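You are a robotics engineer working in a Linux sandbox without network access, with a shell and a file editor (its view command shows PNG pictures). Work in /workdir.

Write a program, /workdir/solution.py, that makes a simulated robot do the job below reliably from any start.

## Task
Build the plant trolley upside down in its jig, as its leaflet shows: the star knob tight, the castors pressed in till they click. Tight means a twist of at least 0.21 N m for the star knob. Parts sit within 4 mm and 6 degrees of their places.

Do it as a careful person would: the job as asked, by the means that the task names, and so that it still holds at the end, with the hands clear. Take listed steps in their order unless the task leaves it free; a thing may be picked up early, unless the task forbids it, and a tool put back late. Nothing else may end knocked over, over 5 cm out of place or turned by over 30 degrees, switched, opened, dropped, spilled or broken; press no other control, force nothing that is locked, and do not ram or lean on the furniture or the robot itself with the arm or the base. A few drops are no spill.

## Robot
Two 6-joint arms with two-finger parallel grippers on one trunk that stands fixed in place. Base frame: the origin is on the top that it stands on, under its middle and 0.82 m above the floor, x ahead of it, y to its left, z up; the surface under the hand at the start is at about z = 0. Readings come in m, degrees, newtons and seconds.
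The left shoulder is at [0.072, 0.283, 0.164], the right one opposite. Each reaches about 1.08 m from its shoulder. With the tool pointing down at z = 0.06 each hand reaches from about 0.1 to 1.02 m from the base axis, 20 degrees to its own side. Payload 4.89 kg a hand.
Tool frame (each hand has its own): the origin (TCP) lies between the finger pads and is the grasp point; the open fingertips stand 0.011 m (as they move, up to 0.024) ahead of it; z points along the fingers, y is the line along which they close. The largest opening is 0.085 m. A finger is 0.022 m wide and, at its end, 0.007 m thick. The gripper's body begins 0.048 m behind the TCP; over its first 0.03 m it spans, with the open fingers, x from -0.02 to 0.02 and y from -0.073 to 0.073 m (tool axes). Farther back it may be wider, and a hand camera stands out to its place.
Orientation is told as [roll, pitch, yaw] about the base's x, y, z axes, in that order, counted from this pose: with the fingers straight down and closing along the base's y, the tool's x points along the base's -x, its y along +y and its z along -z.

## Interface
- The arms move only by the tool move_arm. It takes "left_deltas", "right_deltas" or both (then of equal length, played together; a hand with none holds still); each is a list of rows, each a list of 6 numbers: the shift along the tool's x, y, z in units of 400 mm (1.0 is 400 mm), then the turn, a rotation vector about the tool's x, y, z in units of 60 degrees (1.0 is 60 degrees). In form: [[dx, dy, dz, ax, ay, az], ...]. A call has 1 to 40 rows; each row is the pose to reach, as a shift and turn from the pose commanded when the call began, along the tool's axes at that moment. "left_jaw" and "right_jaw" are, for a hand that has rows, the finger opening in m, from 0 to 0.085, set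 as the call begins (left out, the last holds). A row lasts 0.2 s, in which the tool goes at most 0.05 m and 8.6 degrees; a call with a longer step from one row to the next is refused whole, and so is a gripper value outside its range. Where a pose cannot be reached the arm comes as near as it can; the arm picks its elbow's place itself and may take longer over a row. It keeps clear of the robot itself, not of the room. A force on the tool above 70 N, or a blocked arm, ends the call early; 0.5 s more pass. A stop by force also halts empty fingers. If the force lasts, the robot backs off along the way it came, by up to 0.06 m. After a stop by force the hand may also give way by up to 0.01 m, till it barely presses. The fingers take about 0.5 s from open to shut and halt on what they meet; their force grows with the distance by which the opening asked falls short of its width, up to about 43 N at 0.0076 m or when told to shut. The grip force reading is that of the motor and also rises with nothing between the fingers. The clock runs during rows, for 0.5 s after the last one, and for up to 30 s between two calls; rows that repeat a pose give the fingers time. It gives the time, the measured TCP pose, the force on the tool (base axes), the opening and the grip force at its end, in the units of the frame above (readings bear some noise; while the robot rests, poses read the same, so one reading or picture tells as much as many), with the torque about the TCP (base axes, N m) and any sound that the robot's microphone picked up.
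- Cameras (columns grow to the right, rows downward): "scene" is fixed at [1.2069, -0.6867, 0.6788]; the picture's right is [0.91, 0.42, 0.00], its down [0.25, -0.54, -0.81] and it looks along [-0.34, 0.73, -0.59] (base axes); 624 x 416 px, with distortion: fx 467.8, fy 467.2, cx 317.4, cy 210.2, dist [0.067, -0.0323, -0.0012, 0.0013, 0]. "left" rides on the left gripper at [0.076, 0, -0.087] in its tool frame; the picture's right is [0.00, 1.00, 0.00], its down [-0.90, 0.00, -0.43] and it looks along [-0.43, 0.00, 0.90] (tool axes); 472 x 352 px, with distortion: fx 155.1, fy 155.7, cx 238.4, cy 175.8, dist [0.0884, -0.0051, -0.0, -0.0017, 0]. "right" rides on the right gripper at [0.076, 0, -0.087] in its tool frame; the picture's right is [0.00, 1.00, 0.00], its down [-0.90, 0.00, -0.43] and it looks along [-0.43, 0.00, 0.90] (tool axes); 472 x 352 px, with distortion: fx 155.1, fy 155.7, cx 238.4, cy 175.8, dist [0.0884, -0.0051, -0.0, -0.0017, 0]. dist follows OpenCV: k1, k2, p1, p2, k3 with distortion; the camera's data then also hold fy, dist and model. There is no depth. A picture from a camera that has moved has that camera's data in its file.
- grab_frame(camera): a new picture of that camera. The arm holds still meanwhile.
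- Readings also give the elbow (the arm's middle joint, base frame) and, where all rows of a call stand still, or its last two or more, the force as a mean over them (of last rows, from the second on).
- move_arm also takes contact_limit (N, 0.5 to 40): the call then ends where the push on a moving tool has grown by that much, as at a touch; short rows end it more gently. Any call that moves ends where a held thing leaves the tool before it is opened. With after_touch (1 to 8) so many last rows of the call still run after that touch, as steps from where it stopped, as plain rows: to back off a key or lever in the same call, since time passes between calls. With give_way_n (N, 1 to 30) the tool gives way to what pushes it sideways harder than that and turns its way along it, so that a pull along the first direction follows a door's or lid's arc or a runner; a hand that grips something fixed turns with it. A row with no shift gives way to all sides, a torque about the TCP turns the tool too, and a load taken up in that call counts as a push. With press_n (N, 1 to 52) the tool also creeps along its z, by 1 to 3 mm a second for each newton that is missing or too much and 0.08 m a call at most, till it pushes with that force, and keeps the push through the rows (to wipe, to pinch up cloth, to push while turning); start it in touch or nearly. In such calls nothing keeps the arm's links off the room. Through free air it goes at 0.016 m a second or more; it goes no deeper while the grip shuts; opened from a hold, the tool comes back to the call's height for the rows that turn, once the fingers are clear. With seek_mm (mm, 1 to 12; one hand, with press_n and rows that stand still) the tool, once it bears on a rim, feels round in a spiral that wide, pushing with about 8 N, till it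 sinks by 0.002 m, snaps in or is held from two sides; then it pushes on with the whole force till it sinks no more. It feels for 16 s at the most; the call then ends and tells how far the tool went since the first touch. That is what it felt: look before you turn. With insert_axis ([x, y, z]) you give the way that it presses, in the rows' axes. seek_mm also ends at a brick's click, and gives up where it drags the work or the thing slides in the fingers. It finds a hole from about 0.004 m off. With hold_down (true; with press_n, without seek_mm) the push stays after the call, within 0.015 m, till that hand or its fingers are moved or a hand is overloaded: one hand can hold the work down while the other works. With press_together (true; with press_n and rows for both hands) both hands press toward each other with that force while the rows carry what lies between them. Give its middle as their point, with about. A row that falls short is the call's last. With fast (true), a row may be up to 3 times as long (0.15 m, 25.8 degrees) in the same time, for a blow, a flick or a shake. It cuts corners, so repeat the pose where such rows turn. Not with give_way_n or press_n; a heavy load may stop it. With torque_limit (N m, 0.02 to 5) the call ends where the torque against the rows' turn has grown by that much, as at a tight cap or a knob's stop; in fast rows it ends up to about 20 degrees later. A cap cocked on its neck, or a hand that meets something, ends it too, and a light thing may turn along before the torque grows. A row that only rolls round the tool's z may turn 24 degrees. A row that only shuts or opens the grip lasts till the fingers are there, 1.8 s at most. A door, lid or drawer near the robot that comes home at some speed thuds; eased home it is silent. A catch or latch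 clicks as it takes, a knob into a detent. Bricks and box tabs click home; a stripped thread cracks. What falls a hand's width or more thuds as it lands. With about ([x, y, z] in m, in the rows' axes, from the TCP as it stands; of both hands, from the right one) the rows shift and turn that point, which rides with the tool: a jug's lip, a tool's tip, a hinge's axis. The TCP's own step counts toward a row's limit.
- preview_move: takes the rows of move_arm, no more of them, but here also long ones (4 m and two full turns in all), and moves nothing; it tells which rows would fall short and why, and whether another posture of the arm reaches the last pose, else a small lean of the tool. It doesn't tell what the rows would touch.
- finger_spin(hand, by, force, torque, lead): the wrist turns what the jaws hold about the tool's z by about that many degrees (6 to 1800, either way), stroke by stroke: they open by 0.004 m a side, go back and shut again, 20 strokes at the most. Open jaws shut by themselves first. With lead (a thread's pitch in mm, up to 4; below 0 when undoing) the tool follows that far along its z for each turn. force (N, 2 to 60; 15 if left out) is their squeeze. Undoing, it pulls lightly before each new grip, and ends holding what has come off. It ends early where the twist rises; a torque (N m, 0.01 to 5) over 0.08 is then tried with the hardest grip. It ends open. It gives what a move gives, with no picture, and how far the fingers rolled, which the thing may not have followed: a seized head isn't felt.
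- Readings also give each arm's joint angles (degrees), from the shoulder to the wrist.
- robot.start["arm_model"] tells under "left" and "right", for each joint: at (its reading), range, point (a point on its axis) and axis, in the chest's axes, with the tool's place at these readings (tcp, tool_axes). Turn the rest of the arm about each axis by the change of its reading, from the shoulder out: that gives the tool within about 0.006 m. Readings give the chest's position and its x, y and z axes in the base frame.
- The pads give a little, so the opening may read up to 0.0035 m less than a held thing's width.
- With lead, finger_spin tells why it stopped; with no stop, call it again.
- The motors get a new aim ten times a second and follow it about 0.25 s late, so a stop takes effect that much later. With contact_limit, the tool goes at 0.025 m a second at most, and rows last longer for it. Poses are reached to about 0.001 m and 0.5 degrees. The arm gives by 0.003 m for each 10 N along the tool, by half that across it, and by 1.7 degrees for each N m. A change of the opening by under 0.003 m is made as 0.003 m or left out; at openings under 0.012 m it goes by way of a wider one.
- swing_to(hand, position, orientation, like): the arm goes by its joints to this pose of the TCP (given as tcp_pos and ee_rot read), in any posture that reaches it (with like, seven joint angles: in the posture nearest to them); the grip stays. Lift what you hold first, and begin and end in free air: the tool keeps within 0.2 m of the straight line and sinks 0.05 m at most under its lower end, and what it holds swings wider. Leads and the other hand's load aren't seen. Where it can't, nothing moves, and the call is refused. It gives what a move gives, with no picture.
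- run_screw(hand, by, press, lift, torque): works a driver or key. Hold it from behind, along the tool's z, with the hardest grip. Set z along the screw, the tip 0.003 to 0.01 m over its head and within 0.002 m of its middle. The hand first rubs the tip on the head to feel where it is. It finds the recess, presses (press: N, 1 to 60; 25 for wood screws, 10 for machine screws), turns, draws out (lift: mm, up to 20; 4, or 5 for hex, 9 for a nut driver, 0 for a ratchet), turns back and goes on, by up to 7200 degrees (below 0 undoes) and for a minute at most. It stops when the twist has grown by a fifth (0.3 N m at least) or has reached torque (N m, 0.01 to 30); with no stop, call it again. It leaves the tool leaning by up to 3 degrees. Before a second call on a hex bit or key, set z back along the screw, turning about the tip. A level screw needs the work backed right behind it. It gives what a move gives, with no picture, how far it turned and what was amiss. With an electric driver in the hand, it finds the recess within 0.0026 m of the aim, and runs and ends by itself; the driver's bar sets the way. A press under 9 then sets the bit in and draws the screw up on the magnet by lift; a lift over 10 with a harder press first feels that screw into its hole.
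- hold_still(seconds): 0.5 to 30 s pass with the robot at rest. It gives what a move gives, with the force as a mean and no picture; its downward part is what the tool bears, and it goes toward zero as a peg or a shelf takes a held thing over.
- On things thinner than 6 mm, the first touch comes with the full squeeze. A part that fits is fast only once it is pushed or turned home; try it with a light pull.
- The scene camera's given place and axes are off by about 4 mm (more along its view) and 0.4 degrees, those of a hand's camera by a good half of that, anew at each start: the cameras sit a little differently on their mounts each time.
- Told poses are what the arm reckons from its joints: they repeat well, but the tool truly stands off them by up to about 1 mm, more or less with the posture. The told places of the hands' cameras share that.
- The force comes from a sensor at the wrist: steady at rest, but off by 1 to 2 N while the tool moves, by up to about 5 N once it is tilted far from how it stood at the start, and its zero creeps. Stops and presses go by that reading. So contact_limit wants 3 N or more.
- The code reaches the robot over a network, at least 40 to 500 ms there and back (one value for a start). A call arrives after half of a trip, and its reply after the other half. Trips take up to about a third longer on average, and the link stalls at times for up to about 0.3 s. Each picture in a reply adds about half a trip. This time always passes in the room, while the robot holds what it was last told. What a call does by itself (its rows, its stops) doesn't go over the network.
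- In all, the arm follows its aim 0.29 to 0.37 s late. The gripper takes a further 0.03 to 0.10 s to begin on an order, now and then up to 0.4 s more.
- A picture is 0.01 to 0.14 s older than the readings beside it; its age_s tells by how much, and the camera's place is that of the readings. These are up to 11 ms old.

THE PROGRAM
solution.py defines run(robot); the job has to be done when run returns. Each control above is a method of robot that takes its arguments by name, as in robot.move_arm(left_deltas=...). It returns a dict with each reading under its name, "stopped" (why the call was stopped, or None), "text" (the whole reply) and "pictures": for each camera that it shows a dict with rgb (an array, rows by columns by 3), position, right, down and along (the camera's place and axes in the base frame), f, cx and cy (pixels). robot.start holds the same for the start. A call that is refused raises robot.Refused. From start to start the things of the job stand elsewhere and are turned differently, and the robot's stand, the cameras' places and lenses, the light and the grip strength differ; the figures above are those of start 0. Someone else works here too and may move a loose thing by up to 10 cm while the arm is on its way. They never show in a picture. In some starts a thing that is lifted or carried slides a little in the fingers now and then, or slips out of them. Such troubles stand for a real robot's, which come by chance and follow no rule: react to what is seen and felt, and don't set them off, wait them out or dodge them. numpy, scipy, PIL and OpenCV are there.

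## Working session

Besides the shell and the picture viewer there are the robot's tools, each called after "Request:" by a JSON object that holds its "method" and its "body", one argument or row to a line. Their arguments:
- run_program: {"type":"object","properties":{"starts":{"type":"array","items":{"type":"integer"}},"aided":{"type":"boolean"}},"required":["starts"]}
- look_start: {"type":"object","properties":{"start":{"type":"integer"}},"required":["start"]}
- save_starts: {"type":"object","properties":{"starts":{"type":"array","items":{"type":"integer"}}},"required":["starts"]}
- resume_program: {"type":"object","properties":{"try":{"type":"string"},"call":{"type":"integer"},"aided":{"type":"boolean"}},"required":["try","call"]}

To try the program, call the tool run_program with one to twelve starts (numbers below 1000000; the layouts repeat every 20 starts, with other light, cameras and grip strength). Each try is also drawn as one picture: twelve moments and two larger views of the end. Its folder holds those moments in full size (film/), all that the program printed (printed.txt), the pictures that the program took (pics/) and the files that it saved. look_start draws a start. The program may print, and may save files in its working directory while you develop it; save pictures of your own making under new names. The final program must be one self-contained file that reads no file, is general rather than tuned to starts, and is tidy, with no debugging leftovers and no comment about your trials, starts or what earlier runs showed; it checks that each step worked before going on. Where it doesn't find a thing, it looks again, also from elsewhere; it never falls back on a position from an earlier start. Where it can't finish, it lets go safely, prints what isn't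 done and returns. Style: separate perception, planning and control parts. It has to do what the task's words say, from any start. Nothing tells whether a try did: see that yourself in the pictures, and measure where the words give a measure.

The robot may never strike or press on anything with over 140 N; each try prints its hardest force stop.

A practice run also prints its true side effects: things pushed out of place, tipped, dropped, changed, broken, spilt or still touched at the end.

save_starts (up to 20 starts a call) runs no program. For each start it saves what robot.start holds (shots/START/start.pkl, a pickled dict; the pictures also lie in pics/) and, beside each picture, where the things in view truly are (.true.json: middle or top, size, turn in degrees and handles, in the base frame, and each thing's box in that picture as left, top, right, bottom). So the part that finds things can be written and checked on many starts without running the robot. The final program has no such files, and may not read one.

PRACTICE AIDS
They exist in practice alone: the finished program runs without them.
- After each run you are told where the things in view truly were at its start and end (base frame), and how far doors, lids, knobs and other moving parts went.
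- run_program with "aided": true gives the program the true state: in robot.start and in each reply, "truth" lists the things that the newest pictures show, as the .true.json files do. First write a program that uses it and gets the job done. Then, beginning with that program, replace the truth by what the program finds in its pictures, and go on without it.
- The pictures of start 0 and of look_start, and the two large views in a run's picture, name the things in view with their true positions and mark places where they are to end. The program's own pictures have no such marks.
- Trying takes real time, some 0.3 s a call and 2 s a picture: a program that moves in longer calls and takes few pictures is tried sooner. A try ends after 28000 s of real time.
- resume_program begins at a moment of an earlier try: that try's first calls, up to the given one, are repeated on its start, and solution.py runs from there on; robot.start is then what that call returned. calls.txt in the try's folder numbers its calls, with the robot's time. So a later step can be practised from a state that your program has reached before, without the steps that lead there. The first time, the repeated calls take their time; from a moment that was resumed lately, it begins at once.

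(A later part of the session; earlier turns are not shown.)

```bash
cd /workdir && cat src/1_perception.py
```

```text
# ======================================================================================
# Perception
# ======================================================================================

FAINTEST_EDGE = 5.0             # grey levels a pixel


class View:
    """A picture with its camera's geometry and the things that stand in the camera's way."""

    def __init__(self, picture, mount=np.zeros(6), screens=()):
        self.rgb = cv2.GaussianBlur(np.asarray(picture['rgb'], np.float32)[..., :3], (0, 0), 0.6)
        left, _, right = np.linalg.svd(np.array([picture['right'], picture['down'], picture['along']]).T)
        self.told = np.eye(4)
        self.told[:3, :3], self.told[:3, 3] = left @ right, picture['position']
        self.focal = np.array([picture['f'], picture.get('fy', picture['f'])])
        self.centre = np.array([picture['cx'], picture['cy']])
        self.lens = np.array(picture.get('dist', np.zeros(5)), float)
        self.screens = list(screens)
        self.remount(mount)

    def remount(self, mount):
        self.pose = twisted(self.told, mount)

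    def among(self, parts):
        """The same view, knowing that these parts may hide what lies behind them."""
        view = copy.copy(self)
        view.screens = self.screens + [(part.pose, part.kind.pieces) for part in parts]
        return view

    def balance(self, board):
        """Scales the colours so that the kit's board has its usual one."""
        grid = np.stack(np.meshgrid(np.linspace(-1, 1, 60), np.linspace(-1, 1, 60), [0]), -1).reshape(-1, 3)
        points = carried(board.pose, grid * BOARD.high)
        pixels = self.project(points)
        weights = self.shows(points) / length(points - place(self.pose), axis=1) ** 2
        colours = self.colours(pixels)
        weights *= colours[:, 2] > 1.04 * colours[:, 0]
        weights *= colours[:, 2] > 0.95 * colours[:, 1]
        if np.count_nonzero(weights) > 20:
            order = np.argsort(colours.sum(axis=1))
            share = np.cumsum(weights[order]) / weights.sum()
            lit = order[(share > 0.5) & (share <= 0.9) & (weights[order] > 0)]
            if len(lit):
                self.rgb *= (BLUE / np.median(colours[lit], axis=0)).astype(np.float32)

    def flat(self, points):
        local = (points - place(self.pose)) @ self.pose[:3, :3]
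        return local[..., :2] / np.maximum(local[..., 2:], 1e-3)

    def project(self, points):
        x, y = np.moveaxis(np.clip(self.flat(points), -2.5, 2.5), -1, 0)
        k1, k2, p1, p2, k3 = self.lens
        square = x * x + y * y
        bounded = np.minimum(square, 4.0)
        scale = 1 + bounded * (k1 + bounded * (k2 + bounded * k3))
        bent = [x * scale + 2 * p1 * x * y + p2 * (square + 2 * x * x),
                y * scale + p1 * (square + 2 * y * y) + 2 * p2 * x * y]
        return np.stack(bent, axis=-1) * self.focal + self.centre

    def colours(self, pixels, image=None):
        image = self.rgb if image is None else image
        flat = pixels.reshape(-1, 2).astype(np.float32)
        padded = np.vstack([flat, np.zeros((-len(flat) % 512 + 512, 2), np.float32)]).reshape(-1, 512, 2)
        values = cv2.remap(image, padded, None, cv2.INTER_LINEAR, borderMode=cv2.BORDER_REPLICATE)
        return values.reshape(-1, 3)[:len(flat)].reshape(pixels.shape[:-1] + (3,))

    def shows(self, points):
        """Which points lie in the picture with nothing known in front of them."""
        pixels = self.project(points)
        seen = np.all((pixels > 3) & (pixels < np.array(self.rgb.shape[1::-1]) - 4), axis=-1)
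        seen &= (points - place(self.pose)) @ self.pose[:3, 2] > 0.01
        for pose, pieces in self.screens:
            local, eye = carried(inverse(pose), points), place(inverse(pose) @ self.pose)
            for piece in pieces:
                if piece.solid:
                    seen &= ~crosses(local, eye, piece.planes, grow=0.001)
        return seen


def crosses(points, eye, planes, grow=0.0, nearest=0.0):
    """Which lines of sight from points to an eye pass through a convex solid."""
    outside = points @ planes[:, :3].T + planes[:, 3] - grow
    rate = (eye - points) @ planes[:, :3].T
    at = -outside / np.where(np.abs(rate) < 1e-12, 1e-12, rate)
    enters = np.where(rate < -1e-12, at, -np.inf).max(axis=1)
    leaves = np.where(rate >= -1e-12, at, np.inf).min(axis=1)
    return np.maximum(enters, nearest) < np.minimum(leaves, 1.0)


@dataclass
class Outline:
    """Samples of the edges that a part would show: points in its axes and normals in the picture."""
    points: np.ndarray
    normals: np.ndarray
    contrasts: np.ndarray
    owners: np.ndarray


def outline_of(view, kind, pose, spacing=1.5):
    eye = place(inverse(pose) @ view.pose)
    samples = []
    for number, piece in enumerate(kind.pieces):
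        if piece.contrast is None:
            continue
        flat = view.flat(carried(pose, piece.cloud)) * view.focal
        order = cv2.convexHull(flat.astype(np.float32), returnPoints=False)[:, 0]
        order = np.r_[order, order[0]]
        run = np.r_[0, np.cumsum(length(np.diff(flat[order], axis=0), axis=1))]
        count = int(np.clip(run[-1] / spacing, 12, 160))
        steps = (np.arange(count) + 0.5) * run[-1] / count
        before, points, after = (np.stack([np.interp((steps + ahead) % run[-1], run, axis)
                                           for axis in piece.cloud[order].T], axis=1) for ahead in (-0.7, 0, 0.7))
        along = unit(view.project(carried(pose, after)) - view.project(carried(pose, before)))
        seen = view.shows(carried(pose, points))
        for other in kind.pieces:
            if other.solid and other is not piece:
                blends = piece.solid and other.stuff == piece.stuff
                seen &= ~crosses(points, eye, other.planes, -0.0003, -1.0 if blends else 0.0)
        samples.append(np.c_[points, along[:, 1], -along[:, 0], np.tile(piece.contrast + (number,), (count, 1))][seen])
    samples = np.vstack(samples)
    return Outline(samples[:, :3], samples[:, 3:5], samples[:, 5:8], samples[:, 8].astype(int))


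def edge_strength(view, pixels, outline):
    """How sharply the colour steps at these pixels (..., sample, 2) in the way the outline expects."""
    step = (view.colours(pixels - 0.7 * outline.normals) - view.colours(pixels + 0.7 * outline.normals)) / 1.4
    return np.where(outline.contrasts.any(axis=1), (step * outline.contrasts).sum(axis=-1), length(step, axis=-1))


def nearest_edges(view, pixels, outline, reach):
    """For each sample: how far along its normal the picture's edge lies, and how much to trust it."""
    offsets = np.arange(-reach - 0.5, reach + 0.75, 0.5)
    strength = edge_strength(view, pixels + offsets[:, None, None] * outline.normals, outline)
    strength *= 200 / (view.colours(pixels).mean(axis=-1) + 50)
    inner, before, after = strength[1:-1], strength[:-2], strength[2:]
    peaks = np.where((inner >= before) & (inner >= after), inner, 0)
    best = (peaks * np.exp(-0.5 * (offsets[1:-1, None] / reach) ** 2)).argmax(axis=0), np.arange(len(pixels))
    bend = np.minimum(before[best] - 2 * inner[best] + after[best], -1e-6)
    gaps = offsets[1:-1][best[0]] + 0.25 * np.clip((before[best] - after[best]) / bend, -1, 1)
    return gaps, np.clip((peaks[best] - 0.6 * FAINTEST_EDGE) / (1.4 * FAINTEST_EDGE), 0, 1)


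def looks_like(stuff, colours):
    red, green, blue = np.moveaxis(colours, -1, 0)
    light = (red + green + blue) / 3 + 1
    warm, verdant = (red - blue) / light, (green - (red + blue) / 2) / light
    plain = (verdant < 0.12) & (warm < 0.2)
    return {'green': verdant > 0.15,
            'wood': (warm > 0.1) & (verdant < 0.15),
            'white': (verdant < 0.12) & (warm < 0.3) & (light > 125),
            'steel': plain,
            'tyre': plain & (light > 55),
            'dark': plain & (light < 110),
            'paper': (warm > -0.08) & (warm < 0.3) & (np.abs(verdant) < 0.08) & (light > 80),
            None: light > 0}[stuff]


def right_stuff(view, kind, pixels, outline):
    """Which samples have their piece's colour just inside the outline."""
    colours = view.colours(pixels - 2.0 * outline.normals)
    right = np.zeros(len(pixels), bool)
    for number in np.unique(outline.owners):
        own = outline.owners == number
        right[own] = looks_like(kind.pieces[number].stuff, colours[own])
    return right


def fit(views, kind, guess, spread, pivot=None, reaches=(3.0, 2.0, 2.0, 1.5)):
    """Moves a pose till the part's outline lies on the pictures' edges.

    spread tells how far the pose may be off, as three shifts and three turns along the pivot's axes.
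    Returns the pose and the share of the outline that the pictures bear out.
    """
    pivot = frame(*place(guess)) if pivot is None else pivot
    held = inverse(pivot) @ guess
    scale = np.r_[spread[:3], np.radians(spread[3:])]
    state = np.zeros(6)
    for reach in reaches:
        pose = twisted(pivot, state * scale) @ held
        nudged = [twisted(pivot, (state + 0.01 * axis) * scale) @ held for axis in np.eye(6)]
        slopes, gaps, trust, tinted = [], [], [], []
        for view in views:
            outline = outline_of(view, kind, pose)
            pixels = view.project(carried(pose, outline.points))
            moves = view.project(carried(np.array(nudged), outline.points)) - pixels
            slopes.append((moves * outline.normals).sum(axis=-1).T / 0.01)
            found = nearest_edges(view, pixels, outline, reach)
            gaps.append(found[0])
            trust.append(found[1])
            tinted.append(right_stuff(view, kind, pixels, outline))
        slopes, gaps, trust, tinted = (np.concatenate(values) for values in (slopes, gaps, trust, tinted))
        if len(gaps) < 10:
            return guess, 0.0
        step = np.zeros(6)
        for _ in range(5):
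            weights = trust / (1 + ((gaps - slopes @ step) / (0.3 * reach)) ** 2) ** 2
            step = np.linalg.solve(slopes.T * weights @ slopes + np.eye(6), slopes.T * weights @ gaps - state)
        state += step
    return twisted(pivot, state * scale) @ held, float(np.mean(trust * tinted * (np.abs(gaps - slopes @ step) < 0.9)))


def sweep(view, kind, guess, radius, yaws=(0,), axes=np.eye(3)[:2]):
    """The pose near a guess, shifted along two axes and turned about the vertical, with the strongest edges."""
    pitch = max(length(place(guess) - place(view.pose)) / view.focal[0], radius / 12)
    steps = np.arange(-np.ceil(radius / pitch), np.ceil(radius / pitch) + 1) * pitch
    shifts = np.stack(np.meshgrid(steps, steps), axis=-1).reshape(-1, 2) @ axes
    best, best_pose = -np.inf, guess
    for yaw in yaws:
        pose = shifted(frame(yaw=yaw) @ shifted(guess, -place(guess)), place(guess))
        outline = outline_of(view, kind, pose, spacing=2.5)
        if len(outline.points) >= 8:
            strength = edge_strength(view, view.project(carried(pose, outline.points) + shifts[:, None]), outline)
            score = np.tanh(strength / (4 * FAINTEST_EDGE)).mean(axis=1)
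            if score.max() > best:
                best, best_pose = score.max(), shifted(pose, shifts[score.argmax()])
    return best_pose


def top_view(view, pose, half, pitch):
    """The picture laid onto a level rectangle, with the points that its pixels stand for."""
    xs, ys = (np.arange(-extent, extent, pitch) for extent in half[:2])
    grid = np.stack(np.meshgrid(xs, ys, [0.0], indexing='ij'), axis=-1)[:, :, 0]
    points = carried(pose, grid.reshape(-1, 3)).reshape(grid.shape)
    return view.colours(view.project(points)), points


def find_sheet(view, likeness, sheet, spots, turns, margin):
    """Where a flat rectangle has the most likeness just inside its edges and the least just outside."""
    middle, half = (sheet.high + sheet.low) / 2, (sheet.high - sheet.low) / 2
    grid = np.array(list(itertools.product(np.linspace(-1, 1, 12), np.linspace(-1, 1, 12), [0])))
    border = grid[np.abs(grid).max(axis=1) == 1]
    image = cv2.GaussianBlur(np.dstack([likeness] * 3).astype(np.float32), (0, 0), 1.5)
    image[[0, -1]] = image[:, [0, -1]] = 0.5
    best, pose = 0.25, None
    for turn in turns:
        within, beyond = (view.colours(view.project(carried(turn, middle + border * (half + way)) + spots[:, None]), image)
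                          for way in (-margin, margin))
        score = (within - beyond)[..., 0].mean(axis=1)
        if score.max() > best:
            best, pose = score.max(), shifted(turn, spots[score.argmax()])
    return None if pose is None else Part(sheet, fit_sheet([view], sheet, pose))


def fit_sheet(views, sheet, guess):
    return fit(views, sheet, guess, (0.01, 0.01, 0, 0, 0, 2), reaches=(12.0, 8.0, 5.0, 3.0, 2.0))[0]


def find_board(view):
    """The kit's board, cool-coloured on the warm table, or None."""
    cool = (view.rgb[..., 2] - view.rgb[..., 0]) / (view.rgb.mean(axis=-1) + 1)
    spots = itertools.product(np.arange(0.4, 1.1, 0.015), np.arange(-0.4, 0.4, 0.015), [BOARD_THICKNESS])
    turns = [frame(yaw=yaw) for yaw in range(-12, 13, 3)]
    return find_sheet(view, np.clip(1 + cool / 0.4, 0, 1), BOARD, np.array(list(spots)), turns, 0.015)


def find_leaflet(view, board):
    """The leaflet that leans behind the board, or None."""
    shifts = np.array(list(itertools.product(np.arange(-0.2, 0.01, 0.01), np.arange(-0.4, 0.4, 0.01), [0.0])))
    spots = carried(board.pose, shifts + BOARD.low * (1, 0, 1))
    turns = [frame(yaw=heading(board.pose) + yaw, pitch=LEAFLET_SLOPE) for yaw in range(-9, 10, 3)]
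    return find_sheet(view, looks_like('paper', view.rgb), LEAFLET, spots, turns, 0.012)


def likely_spots(view, kind, world, height, most):
    """Points over the board around which the picture shows something like the kind's rings."""
    pitch = 0.002
    image, points = top_view(view, shifted(world.board.pose, UP * height), BOARD.high + 0.06, pitch)
    reach = int(kind.rings[-1][0] / pitch)
    radii = np.hypot(*np.mgrid[-reach:reach + 1, -reach:reach + 1]) * pitch
    template = np.empty(radii.shape + (3,), np.float32)
    template[:] = kind.rings[-1][1]
    for radius, colour in kind.rings[::-1]:
        template[radii <= radius] = colour
    likeness = cv2.matchTemplate(image, template, cv2.TM_CCOEFF_NORMED)
    peaks = (likeness > 0.35) & (likeness == cv2.dilate(likeness, np.ones((13, 13))))
    spots = points[reach:-reach, reach:-reach][peaks][np.argsort(-likeness[peaks])]
    sight = unit(place(view.pose) - spots)
    return spots[view.shows(spots) & (sight[:, 2] > 0.6)][:most]


LEVEL_SPREAD = (0.005, 0.005, 0, 0, 0, 6)
LEAST_MATCH = 0.5


def recognise(view, kind, guess, radius):
    """The part standing upright near a guess, turned any way, and how well the picture bears it out."""
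    centre = (kind.low + kind.high) / 2 * (1, 1, 0) if kind is CASTOR else np.zeros(3)
    span = 1 if kind.turns is ROUND else 360 // len(kind.turns)
    tries = []
    for yaw in range(0, span, 12):
        pose = frame(*place(guess), yaw=yaw) @ frame(*-centre)
        tries.append(fit([view], kind, sweep(view, kind, pose, radius), LEVEL_SPREAD, reaches=(2.5, 1.5)))
    return fit([view], kind, max(tries, key=lambda found: found[1])[0], LEVEL_SPREAD)


def find_parts(view, kind, world):
    """All upright parts of a kind that a picture shows, as (pose, match)."""
    if kind in (CROSS_BEAM, STUDDED_BEAM):
        holes = likely_spots(view, HOLE, world, kind.stands, 12)
        guesses = [frame(*(a + b) / 2, yaw=np.degrees(np.arctan2(*(b - a)[1::-1])))
                   for a, b in itertools.combinations(holes, 2) if abs(length(a - b) - 2 * HOLE_PITCH) < 0.012]
        found = [fit([view], kind, sweep(view, kind, guess, 0.004), LEVEL_SPREAD) for guess in guesses]
    else:
        top = kind.stands + kind.high[2] * 0.7
        spots = likely_spots(view, kind, world, top, kind.count + 4)
        found = [recognise(view, kind, frame(*spot[:2], world.floor + kind.stands), 0.008) for spot in spots]
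    return [(pose, match) for pose, match in found if match > LEAST_MATCH]


def calibrate(views, marks):
    """How a hand's camera truly sits on its mount, from round marks that it saw from several sides."""
    mount = np.zeros(6)
    spread = np.r_[[0.003] * 3, [np.radians(0.25)] * 3]
    points = np.array([place(pose) for _, pose in marks])
    for radius in (0.008, 0.002):
        sightings = []
        for view, (number, (kind, _)) in itertools.product(views, enumerate(marks)):
            view.remount(mount)
            guess = frame(*points[number])
            around = carried(guess, circle(0.02, count=8))
            if view.shows(around).all() and unit(place(view.pose) - points[number])[2] > 0.7:
                pose, match = fit([view], kind, sweep(view, kind, guess, radius), LEVEL_SPREAD)
                if match > 0.65:
                    sightings.append((view, number, view.project(place(pose))))

        def misses(values):
            moved = points + np.c_[values[6:].reshape(-1, 2), np.zeros(len(points))] * 0.01
            errors = [values]
            for view, number, pixel in sightings:
                view.remount(values[:6] * spread)
                errors.append((view.project(moved[number]) - pixel) / 0.3)
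            return np.concatenate(errors)

        solved = least_squares(misses, np.r_[mount / spread, np.zeros(2 * len(points))], loss='soft_l1', f_scale=1.5)
        mount = solved.x[:6] * spread
        points[:, :2] += solved.x[6:].reshape(-1, 2) * 0.01
    for view in views:
        view.remount(mount)
    return mount, len(sightings), float(np.median(np.abs(solved.fun[len(solved.x):])) * 0.3 if sightings else np.inf)
```

```bash
cd /workdir && cat src/2_planning.py src/3_control.py
```

```text
# ======================================================================================
# Planning
# ======================================================================================

SIDES = ('left', 'right')
LEANS = (0, 4, 8, 12, 16, 20, 23, 26, 29, 32)
LOOK_OFFSET = frame(x=-0.04, z=-0.07)       # from a working pose to one that shows the spot
ROW_SHIFT, ROW_TURN = 0.04, 8.0
FINGER_PLAY = 0.018                         # how much wider than a part the fingers open


class ArmModel:
    """The links of one arm, for telling whether it reaches a pose and where they lie then."""

    def __init__(self, start, side):
        model = start['arm_model'][side]
        chest = np.array(start['chest axes'])
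        points = np.array(model['point']) @ chest + start['chest position']
        axes = np.array(model['axis']) @ chest
        self.base = points[0]
        self.upper, self.fore = (length(np.cross(points[b] - points[a], axes[1])) for a, b in ((1, 3), (3, 4)))
        self.offset = (points[5] - points[0]) @ axes[1]
        self.wrist = abs((points[6] - points[5]) @ axes[5])
        self.tool = abs((np.array(model['tcp']) - model['point'][5]) @ model['axis'][6])
        widest = np.radians(model['range'][3][1])
        self.span = np.sqrt(self.upper ** 2 + self.fore ** 2 - 2 * self.upper * self.fore * np.cos(widest))
        self.most_roll = model['range'][6][1]

    def solve(self, poses):
        """For each pose: reach to spare, bearing, wrist roll, and spheres (x, y, z, radius) around the links."""
        along = poses[:, :3, 2]
        hub = place(poses) - self.tool * along
        out = hub - self.base
        bearing = np.arctan2(out[:, 1], out[:, 0]) - np.arcsin(np.clip(self.offset / length(out[:, :2], axis=1), -1, 1))
        ahead = np.c_[np.cos(bearing), np.sin(bearing), np.zeros(len(poses))]
        across = np.cross(UP, ahead)
        neck = unit(np.cross(along, across))
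        knuckle = hub - self.wrist * neck
        wrist = knuckle - self.offset * across
        stretch = length(wrist - self.base, axis=1)
        rise = np.arcsin((wrist - self.base)[:, 2] / stretch) + np.arccos(np.clip(
            (self.upper ** 2 + stretch ** 2 - self.fore ** 2) / (2 * self.upper * stretch), -1, 1))
        elbow = self.base + self.upper * (np.cos(rise)[:, None] * ahead + np.sin(rise)[:, None] * UP)
        front = -poses[:, :3, 0]
        roll = np.degrees(np.arctan2((np.cross(front, neck) * along).sum(axis=1), (front * neck).sum(axis=1)))
        inward = np.sign(self.offset) * across
        links = [(elbow + 0.02 * inward, elbow + 0.14 * inward, 0.058, 4),
                 (elbow + 0.007 * inward, wrist + 0.007 * inward, 0.039, 18),
                 (wrist, knuckle, 0.041, 6), (knuckle, hub, 0.041, 4), (hub, hub + 0.14 * along, 0.04, 6)]
        spheres = [np.c_[a + (b - a) * share, np.full(len(poses), radius)]
                   for a, b, radius, count in links for share in np.linspace(0, 1, count)]
        return self.span - stretch, np.degrees(bearing), roll, np.stack(spheres, axis=1)


def gripper_spheres(opening):
    tip, gap = fingertip_reach(opening), opening / 2
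    finger = [(x, gap + 0.0035, tip - 0.0035, 0.0035) for x in (-0.0075, 0.0, 0.0075)]
    finger += [(x, gap + 0.008, tip - 0.018, 0.008) for x in (-0.004, 0.004)]
    finger += [(0.0, gap + 0.015, tip - 0.038, 0.015), (0.0, 0.053, -0.063, 0.02)]
    return np.vstack([finger, np.array(finger) * (1, -1, 1, 1), (0, 0, -0.085, 0.04), CAMERA_IN_TOOL + (0.025,)])


def load_spheres(load):
    low, high = load.part.kind.low, load.part.kind.high
    points = list(itertools.product(np.linspace(low[0], high[0], int((high[0] - low[0]) / 0.02) + 2),
                                    (low[1], 0.0, high[1]), (low[2], high[2])))
    return np.c_[carried(load.hold, points), np.zeros(len(points))]


def leaning(yaw, lean=0.0, towards=0.0):
    """A tool pose at the origin, the fingers leaning out of the vertical towards a heading."""
    return frame(yaw=towards, pitch=-lean) @ frame(yaw=yaw - towards) @ FINGERS_DOWN


def grips_on(kind, depth):
    """Tool poses in a part's axes that put the pads flat on its sides, down to a depth."""
    grips = []
    for spot, lean, way, yaw in itertools.product(kind.spots, LEANS, (1, -1), (0, 180)):
        if lean or way > 0:
            slope = np.radians(lean)
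            aside = max(PAD_WIDTH / 2 - kind.bite / max(np.tan(slope), 1e-6), 0.0) * np.cos(slope)
            tip = frame(x=spot + way * aside, z=PAD_WIDTH / 2 * np.sin(slope) - depth)
            grips.append(tip @ leaning(yaw, way * lean) @ frame(z=-fingertip_reach(kind.width)))
    return np.array(grips)


def turned(pose, turns):
    return np.array([pose @ frame(yaw=turn) for turn in turns])


@dataclass
class Transfer:
    """One hand's way to bring a part somewhere."""
    side: str
    part: Part
    pick_turn: float
    grip: np.ndarray
    seat_turn: float
    cost: float

    @property
    def pick(self):
        return self.part.pose @ frame(yaw=self.pick_turn) @ self.grip


class Planner:
    def __init__(self, start, world):
        self.arms = {side: ArmModel(start, side) for side in SIDES}
        self.world = world

    def margins(self, side, poses, opening, without=None, load=None):
        """For each pose, what is to spare: reach, wrist roll, room for the links and room for the hand."""
        arm = self.arms[side]
        reach, _, roll, links = arm.solve(poses)
        link_room = (self.world.leaflet.box.distance(links[..., :3]) - links[..., 3]).min(axis=1)
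        spheres = np.vstack([gripper_spheres(opening)] + ([load_spheres(load)] if load else []))
        centres = carried(poses, spheres[:, :3])
        hand_room = np.full(len(poses), 0.05)
        for box in self.world.boxes(without):
            near = (box.distance(place(poses)) < 0.25) & (reach > -0.01)
            hand_room[near] = np.minimum(hand_room[near], (box.distance(centres[near]) - spheres[:, 3]).min(axis=1))
        return reach, arm.most_roll - np.abs(roll), link_room, hand_room

    def strain(self, side, poses, opening, without=None):
        """How ill each pose suits the arm; infinite where it can't be taken."""
        reach, roll, link_room, hand_room = self.margins(side, poses, opening, without)
        possible = (reach > 0.002) & (roll > 2) & (link_room > -0.015) & (hand_room > 0)
        tight = sum(weight * np.exp(-np.maximum(margin, -0.02) / scale) for margin, weight, scale in (
            (reach, 3, 0.006), (roll, 3, 3.0), (link_room, 4, 0.012), (hand_room, 2, 0.003)))
        lean = np.degrees(np.arccos(np.clip(-poses[:, 2, 2], -1, 1)))
        return np.where(possible, tight + lean / 20 + 4 * np.maximum(-poses[:, 2, 0], 0), np.inf)

    def work_strain(self, side, poses, part):
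        """The same for working on a part at these poses, which takes a look at it first."""
        opening = min(part.kind.width + FINGER_PLAY, FULL_OPENING)
        flat = poses.reshape(-1, 4, 4)
        strain = self.strain(side, shifted(flat, 0.004 * UP), opening, part)
        for stage in (shifted(flat, (part.kind.travel + 0.012) * UP), flat @ LOOK_OFFSET):
            left = np.isfinite(strain)
            strain[left] += 0.3 * self.strain(side, stage[left], opening, part)
        return strain.reshape(poses.shape[:-2])

    def grips(self, part):
        return grips_on(part.kind, min(part.kind.depth, place(part.pose)[2] - self.world.floor - 0.0004))

    def transfer(self, side, part, goal):
        """The easiest way for one hand to bring a part to a pose."""
        kind, grips = part.kind, self.grips(part)
        pick_turns = [turn + 18 for turn in kind.turns] if kind is KNOB else kind.turns
        seat_turns = ROUND if kind is KNOB else kind.turns
        picks = turned(part.pose, pick_turns)[None] @ grips[:, None]
        places = turned(goal, seat_turns)[None] @ grips[:, None]
        rolls = [self.arms[side].solve(poses.reshape(-1, 4, 4))[2].reshape(poses.shape[:2]) for poses in (picks, places)]
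        cost = (self.work_strain(side, picks, part)[:, :, None] + self.work_strain(side, places, part)[:, None]
                + np.abs(rolls[0][:, :, None] - rolls[1][:, None]) / 300 + np.abs(rolls[0][:, :, None]) / 600)
        grip, pick, seat = np.unravel_index(cost.argmin(), cost.shape)
        return Transfer(side, part, pick_turns[pick], grips[grip], seat_turns[seat], cost.min())

    def best_transfer(self, parts, goal):
        """The easiest way to bring one of the parts to a pose, or None."""
        options = [self.transfer(side, part, goal) for side in SIDES for part in parts]
        return min((option for option in options if np.isfinite(option.cost)), key=lambda way: way.cost, default=None)

    def free_spots(self, room, without=None):
        """Points on the board with nothing within a distance."""
        steps = [np.arange(room - half, half - room + 1e-6, 0.025) for half in BOARD.high[:2]]
        spots = carried(self.world.board.pose, list(itertools.product(*steps, [0.0])))
        gaps = np.min([box.distance(spots + 0.01 * UP) for box in self.world.boxes(without)], axis=0)
        return spots[gaps > room]

    def relay(self, parts, goal):
        """A spot where one hand can set down one of the parts for the other to bring it on: (transfer, pose), or None."""
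        kind = parts[0].kind
        spots = self.free_spots(0.05) - UP * kind.low[2]
        if not len(spots):
            return None
        stops = np.array([frame(*spot, yaw=yaw) for spot in spots for yaw in range(0, 360 // len(kind.turns), 45)])
        stand_in = Part(kind, stops[0])
        grips = self.grips(stand_in)
        best, choice = np.inf, None
        for first, second in itertools.permutations(SIDES):
            onward = self.work_strain(second, turned(goal, kind.turns)[None] @ grips[:, None], stand_in).min(axis=1)
            if not np.isfinite(onward).any():
                continue
            easiest = np.argsort(onward)[:4]
            cost = (self.work_strain(second, stops[:, None] @ grips[easiest], stand_in) + onward[easiest]).min(axis=1)
            for stop in [index for index in np.argsort(cost) if np.isfinite(cost[index])][:60]:
                if cost[stop] < best:
                    way = min((self.transfer(first, part, stops[stop]) for part in parts), key=lambda way: way.cost)
                    if cost[stop] + way.cost < best:
                        best, choice = cost[stop] + way.cost, (way, stops[stop])
        return choice

    def viewpoint(self, side, point, distance, yaws):
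        """The easiest pose from which a hand's camera looks down on a point: (pose, strain)."""
        bearing = np.degrees(np.arctan2(*(point - self.arms[side].base)[1::-1]))
        poses = np.array([frame(*point) @ leaning(yaw, lean, bearing) @ frame(x=-0.04, z=-distance)
                          for yaw in yaws for lean in LEANS])
        strain = self.strain(side, poses, FULL_OPENING)
        return poses[strain.argmin()], strain.min()

    def park(self, side):
        """A pose over the board's end, out of the other hand's way."""
        corner = (BOARD.low[0] + 0.06, np.sign(self.arms[side].base[1]) * (BOARD.high[1] - 0.04), 0.19)
        return frame(*carried(self.world.board.pose, [corner])[0]) @ FINGERS_DOWN

    def between(self, side, start, goal):
        """Poses along the straight way to a goal, turning the way round that the wrist allows."""
        ends = np.array([start, goal])
        _, bearing, roll, _ = self.arms[side].solve(ends)
        axis = np.cross(-UP, ends[:, :3, 2])
        leans = unit(axis) * np.arcsin(np.clip(length(axis, axis=1, keepdims=True), 0, 1))
        upright = Rotation.from_rotvec(-leans).as_matrix() @ ends[:, :3, :3] @ FINGERS_DOWN[:3, :3]
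        yaws = bearing + roll + wrapped(np.array([heading(turn) for turn in upright]) - bearing - roll)
        turn = np.hypot(yaws[1] - yaws[0], 0.0) + np.degrees(length(leans[1] - leans[0]))
        count = int(np.ceil(max(length(place(goal) - place(start)) / ROW_SHIFT, turn / ROW_TURN, 1e-6)))
        shares = np.arange(1, count + 1)[:, None] / count
        poses = np.array([frame(yaw=yaw) @ FINGERS_DOWN for yaw in yaws[0] + (yaws[1] - yaws[0]) * shares[:, 0]])
        poses[:, :3, :3] = Rotation.from_rotvec(leans[0] + (leans[1] - leans[0]) * shares).as_matrix() @ poses[:, :3, :3]
        return shifted(poses, place(start) + (place(goal) - place(start)) * shares)

    def route(self, side, start, goal, opening, load=None):
        """Poses that lead to a goal, passing as low as leaves room all round."""
        without = load.part if load else None
        at_ends = [margin.min() for margin in self.margins(side, np.array([start, goal]), opening, without, load)]
        wanted = np.minimum((0.004, 1.0, 0.03, 0.015), np.array(at_ends) - 0.001)
        best, choice = np.inf, None
        for height in np.arange(min(place(start)[2], place(goal)[2]), 0.45, 0.02):
            corners = [start]
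            for end in (start, goal):
                if place(end)[2] < height - 0.005:
                    corners.append(end @ frame(z=(height - place(end)[2]) / end[2, 2]))
            legs = [self.between(side, a, b) for a, b in zip(corners, corners[1:] + [goal])]
            poses = np.concatenate([np.concatenate([leg, leg[-1:]]) for leg in legs])[:-1]
            fine = np.concatenate([poses, shifted(poses, (place(np.concatenate([[start], poses[:-1]])) - place(poses)) / 2)])
            least = np.array([margin.min() for margin in self.margins(side, fine, opening, without, load)])
            lack = np.maximum(wanted - least, 0) @ (3.0, 0.001, 1.0, 2.0)
            if lack < best - 0.001:
                best, choice = lack, poses
            if best < 0.001:
                break
        return choice


# ======================================================================================
# Control
# ======================================================================================

class Setback(Exception):
    """A step went wrong in a way that another attempt may mend."""


class Lost(Setback):
    """The part is no longer in the fingers."""


class Stuck(Exception):
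    """The job can't go on."""


class Hand:
    """One arm: keeps track of its commanded pose and offers guarded moves."""

    ROW_UNITS = np.r_[[0.4] * 3, [np.radians(60)] * 3]

    def __init__(self, robot, side):
        self.robot, self.side = robot, side
        self.load = None
        self.read(robot.start)
        self.aim = self.pose.copy()

    def read(self, reply):
        roll, pitch, yaw = reply[f'{self.side}_ee_rot']
        self.pose = frame(*reply[f'{self.side}_tcp_pos'], yaw, pitch, roll) @ FINGERS_DOWN
        self.force = np.array(reply[f'{self.side}_ft_force'])
        self.opening = reply[f'{self.side}_width']
        self.stopped = reply.get('stopped') or ''
        heard = ' '.join(line for line in reply.get('text', '').splitlines() if line.startswith('heard'))
        self.clicked = 'snap' in heard or 'click' in heard

    @property
    def height(self):
        return place(self.pose)[2]

    def command(self, poses, jaw=None, **options):
        """Plays rows through these poses. Tells whether they ran to their end."""
        rows = [(twist_between(self.aim, pose) / self.ROW_UNITS).tolist() for pose in poses]
        if jaw is not None:
            options[f'{self.side}_jaw'] = float(np.clip(jaw, 0, FULL_OPENING))
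        self.read(self.robot.move_arm(**{f'{self.side}_deltas': rows}, **options))
        if 'line' in self.stopped:
            way = unit(place(poses[-1]) - place(self.aim))
            self.aim = shifted(self.aim, way * ((place(self.pose) - place(self.aim)) @ way))
        elif self.stopped or 'press_n' in options:
            self.aim = self.pose.copy()
        else:
            self.aim = poses[-1].copy()
        if self.load and self.opening < self.load.part.kind.width / 2:
            raise Lost(f'the {self.load.part.kind.name} slipped out')
        return not self.stopped

    def travel(self, poses, jaw=None):
        """Follows a path through free air."""
        for first in range(0, len(poses), 20):
            if not self.command(poses[first:first + 20], jaw if first == 0 else None):
                raise Setback(f'the {self.side} hand was stopped on its way')
        miss = twist_between(self.aim, self.pose)
        if length(miss[:3]) > 0.006 or length(miss[3:]) > 0.05:
            self.aim = self.pose.copy()
            raise Setback(f'the {self.side} hand fell short')
        self.aim = twisted(self.aim, 0.3 * miss)

    def line(self, goal, step):
        twist = twist_between(self.aim, goal)
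        count = int(np.ceil(max(length(twist[:3]) / step, np.degrees(length(twist[3:])) / 5, 1e-6)))
        return np.array([twisted(self.aim, twist * (index + 1) / count) for index in range(count)])

    def glide(self, goal, step=0.02, jaw=None):
        """A short straight move through free air."""
        self.travel(self.line(goal, step), jaw)

    def creep(self, shift, limit=5.0):
        """A slow straight move that ends at a touch. Tells whether it touched."""
        return not self.command(self.line(shifted(self.aim, shift), 0.004), contact_limit=limit)

    def seek(self, reach):
        """Feels round on a rim for the way down."""
        self.command([self.aim] * 2, press_n=8, seek_mm=reach, insert_axis=(-self.aim[2, :3]).tolist())

    def set_fingers(self, opening):
        self.command([self.aim] * 2, opening)

    def relax(self):
        """Takes the push off whatever the hand bears on."""
        if length(place(self.pose) - place(self.aim)) > 0.0012:
            self.command(self.line(shifted(self.aim, place(self.pose) - place(self.aim)), 0.006))

    def press(self, most):
        """Pushes straight down in small steps till something clicks. Tells whether it did."""
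        rest, start = self.force.copy(), self.height
        for _ in range(20):
            push = self.force - rest
            if push[2] > most or start - self.height > 0.008:
                break
            self.command([shifted(self.aim, np.r_[np.clip(push[:2] / 5000, -0.0015, 0.0015), -0.003])])
            if self.clicked:
                return True
        return False

    def screw(self, torque, lead):
        """Turns what the fingers hold till it is tight. Tells whether it became so."""
        self.load = None
        self.read(self.robot.finger_spin(hand=self.side, by=1800, force=20, torque=torque, lead=lead))
        self.aim = self.pose.copy()
        if 'nothing' in self.stopped:
            raise Lost('the knob left the fingers')
        return 'torque' in self.stopped

    def picture(self):
        return self.robot.grab_frame(camera=self.side)['pictures'][self.side]
```

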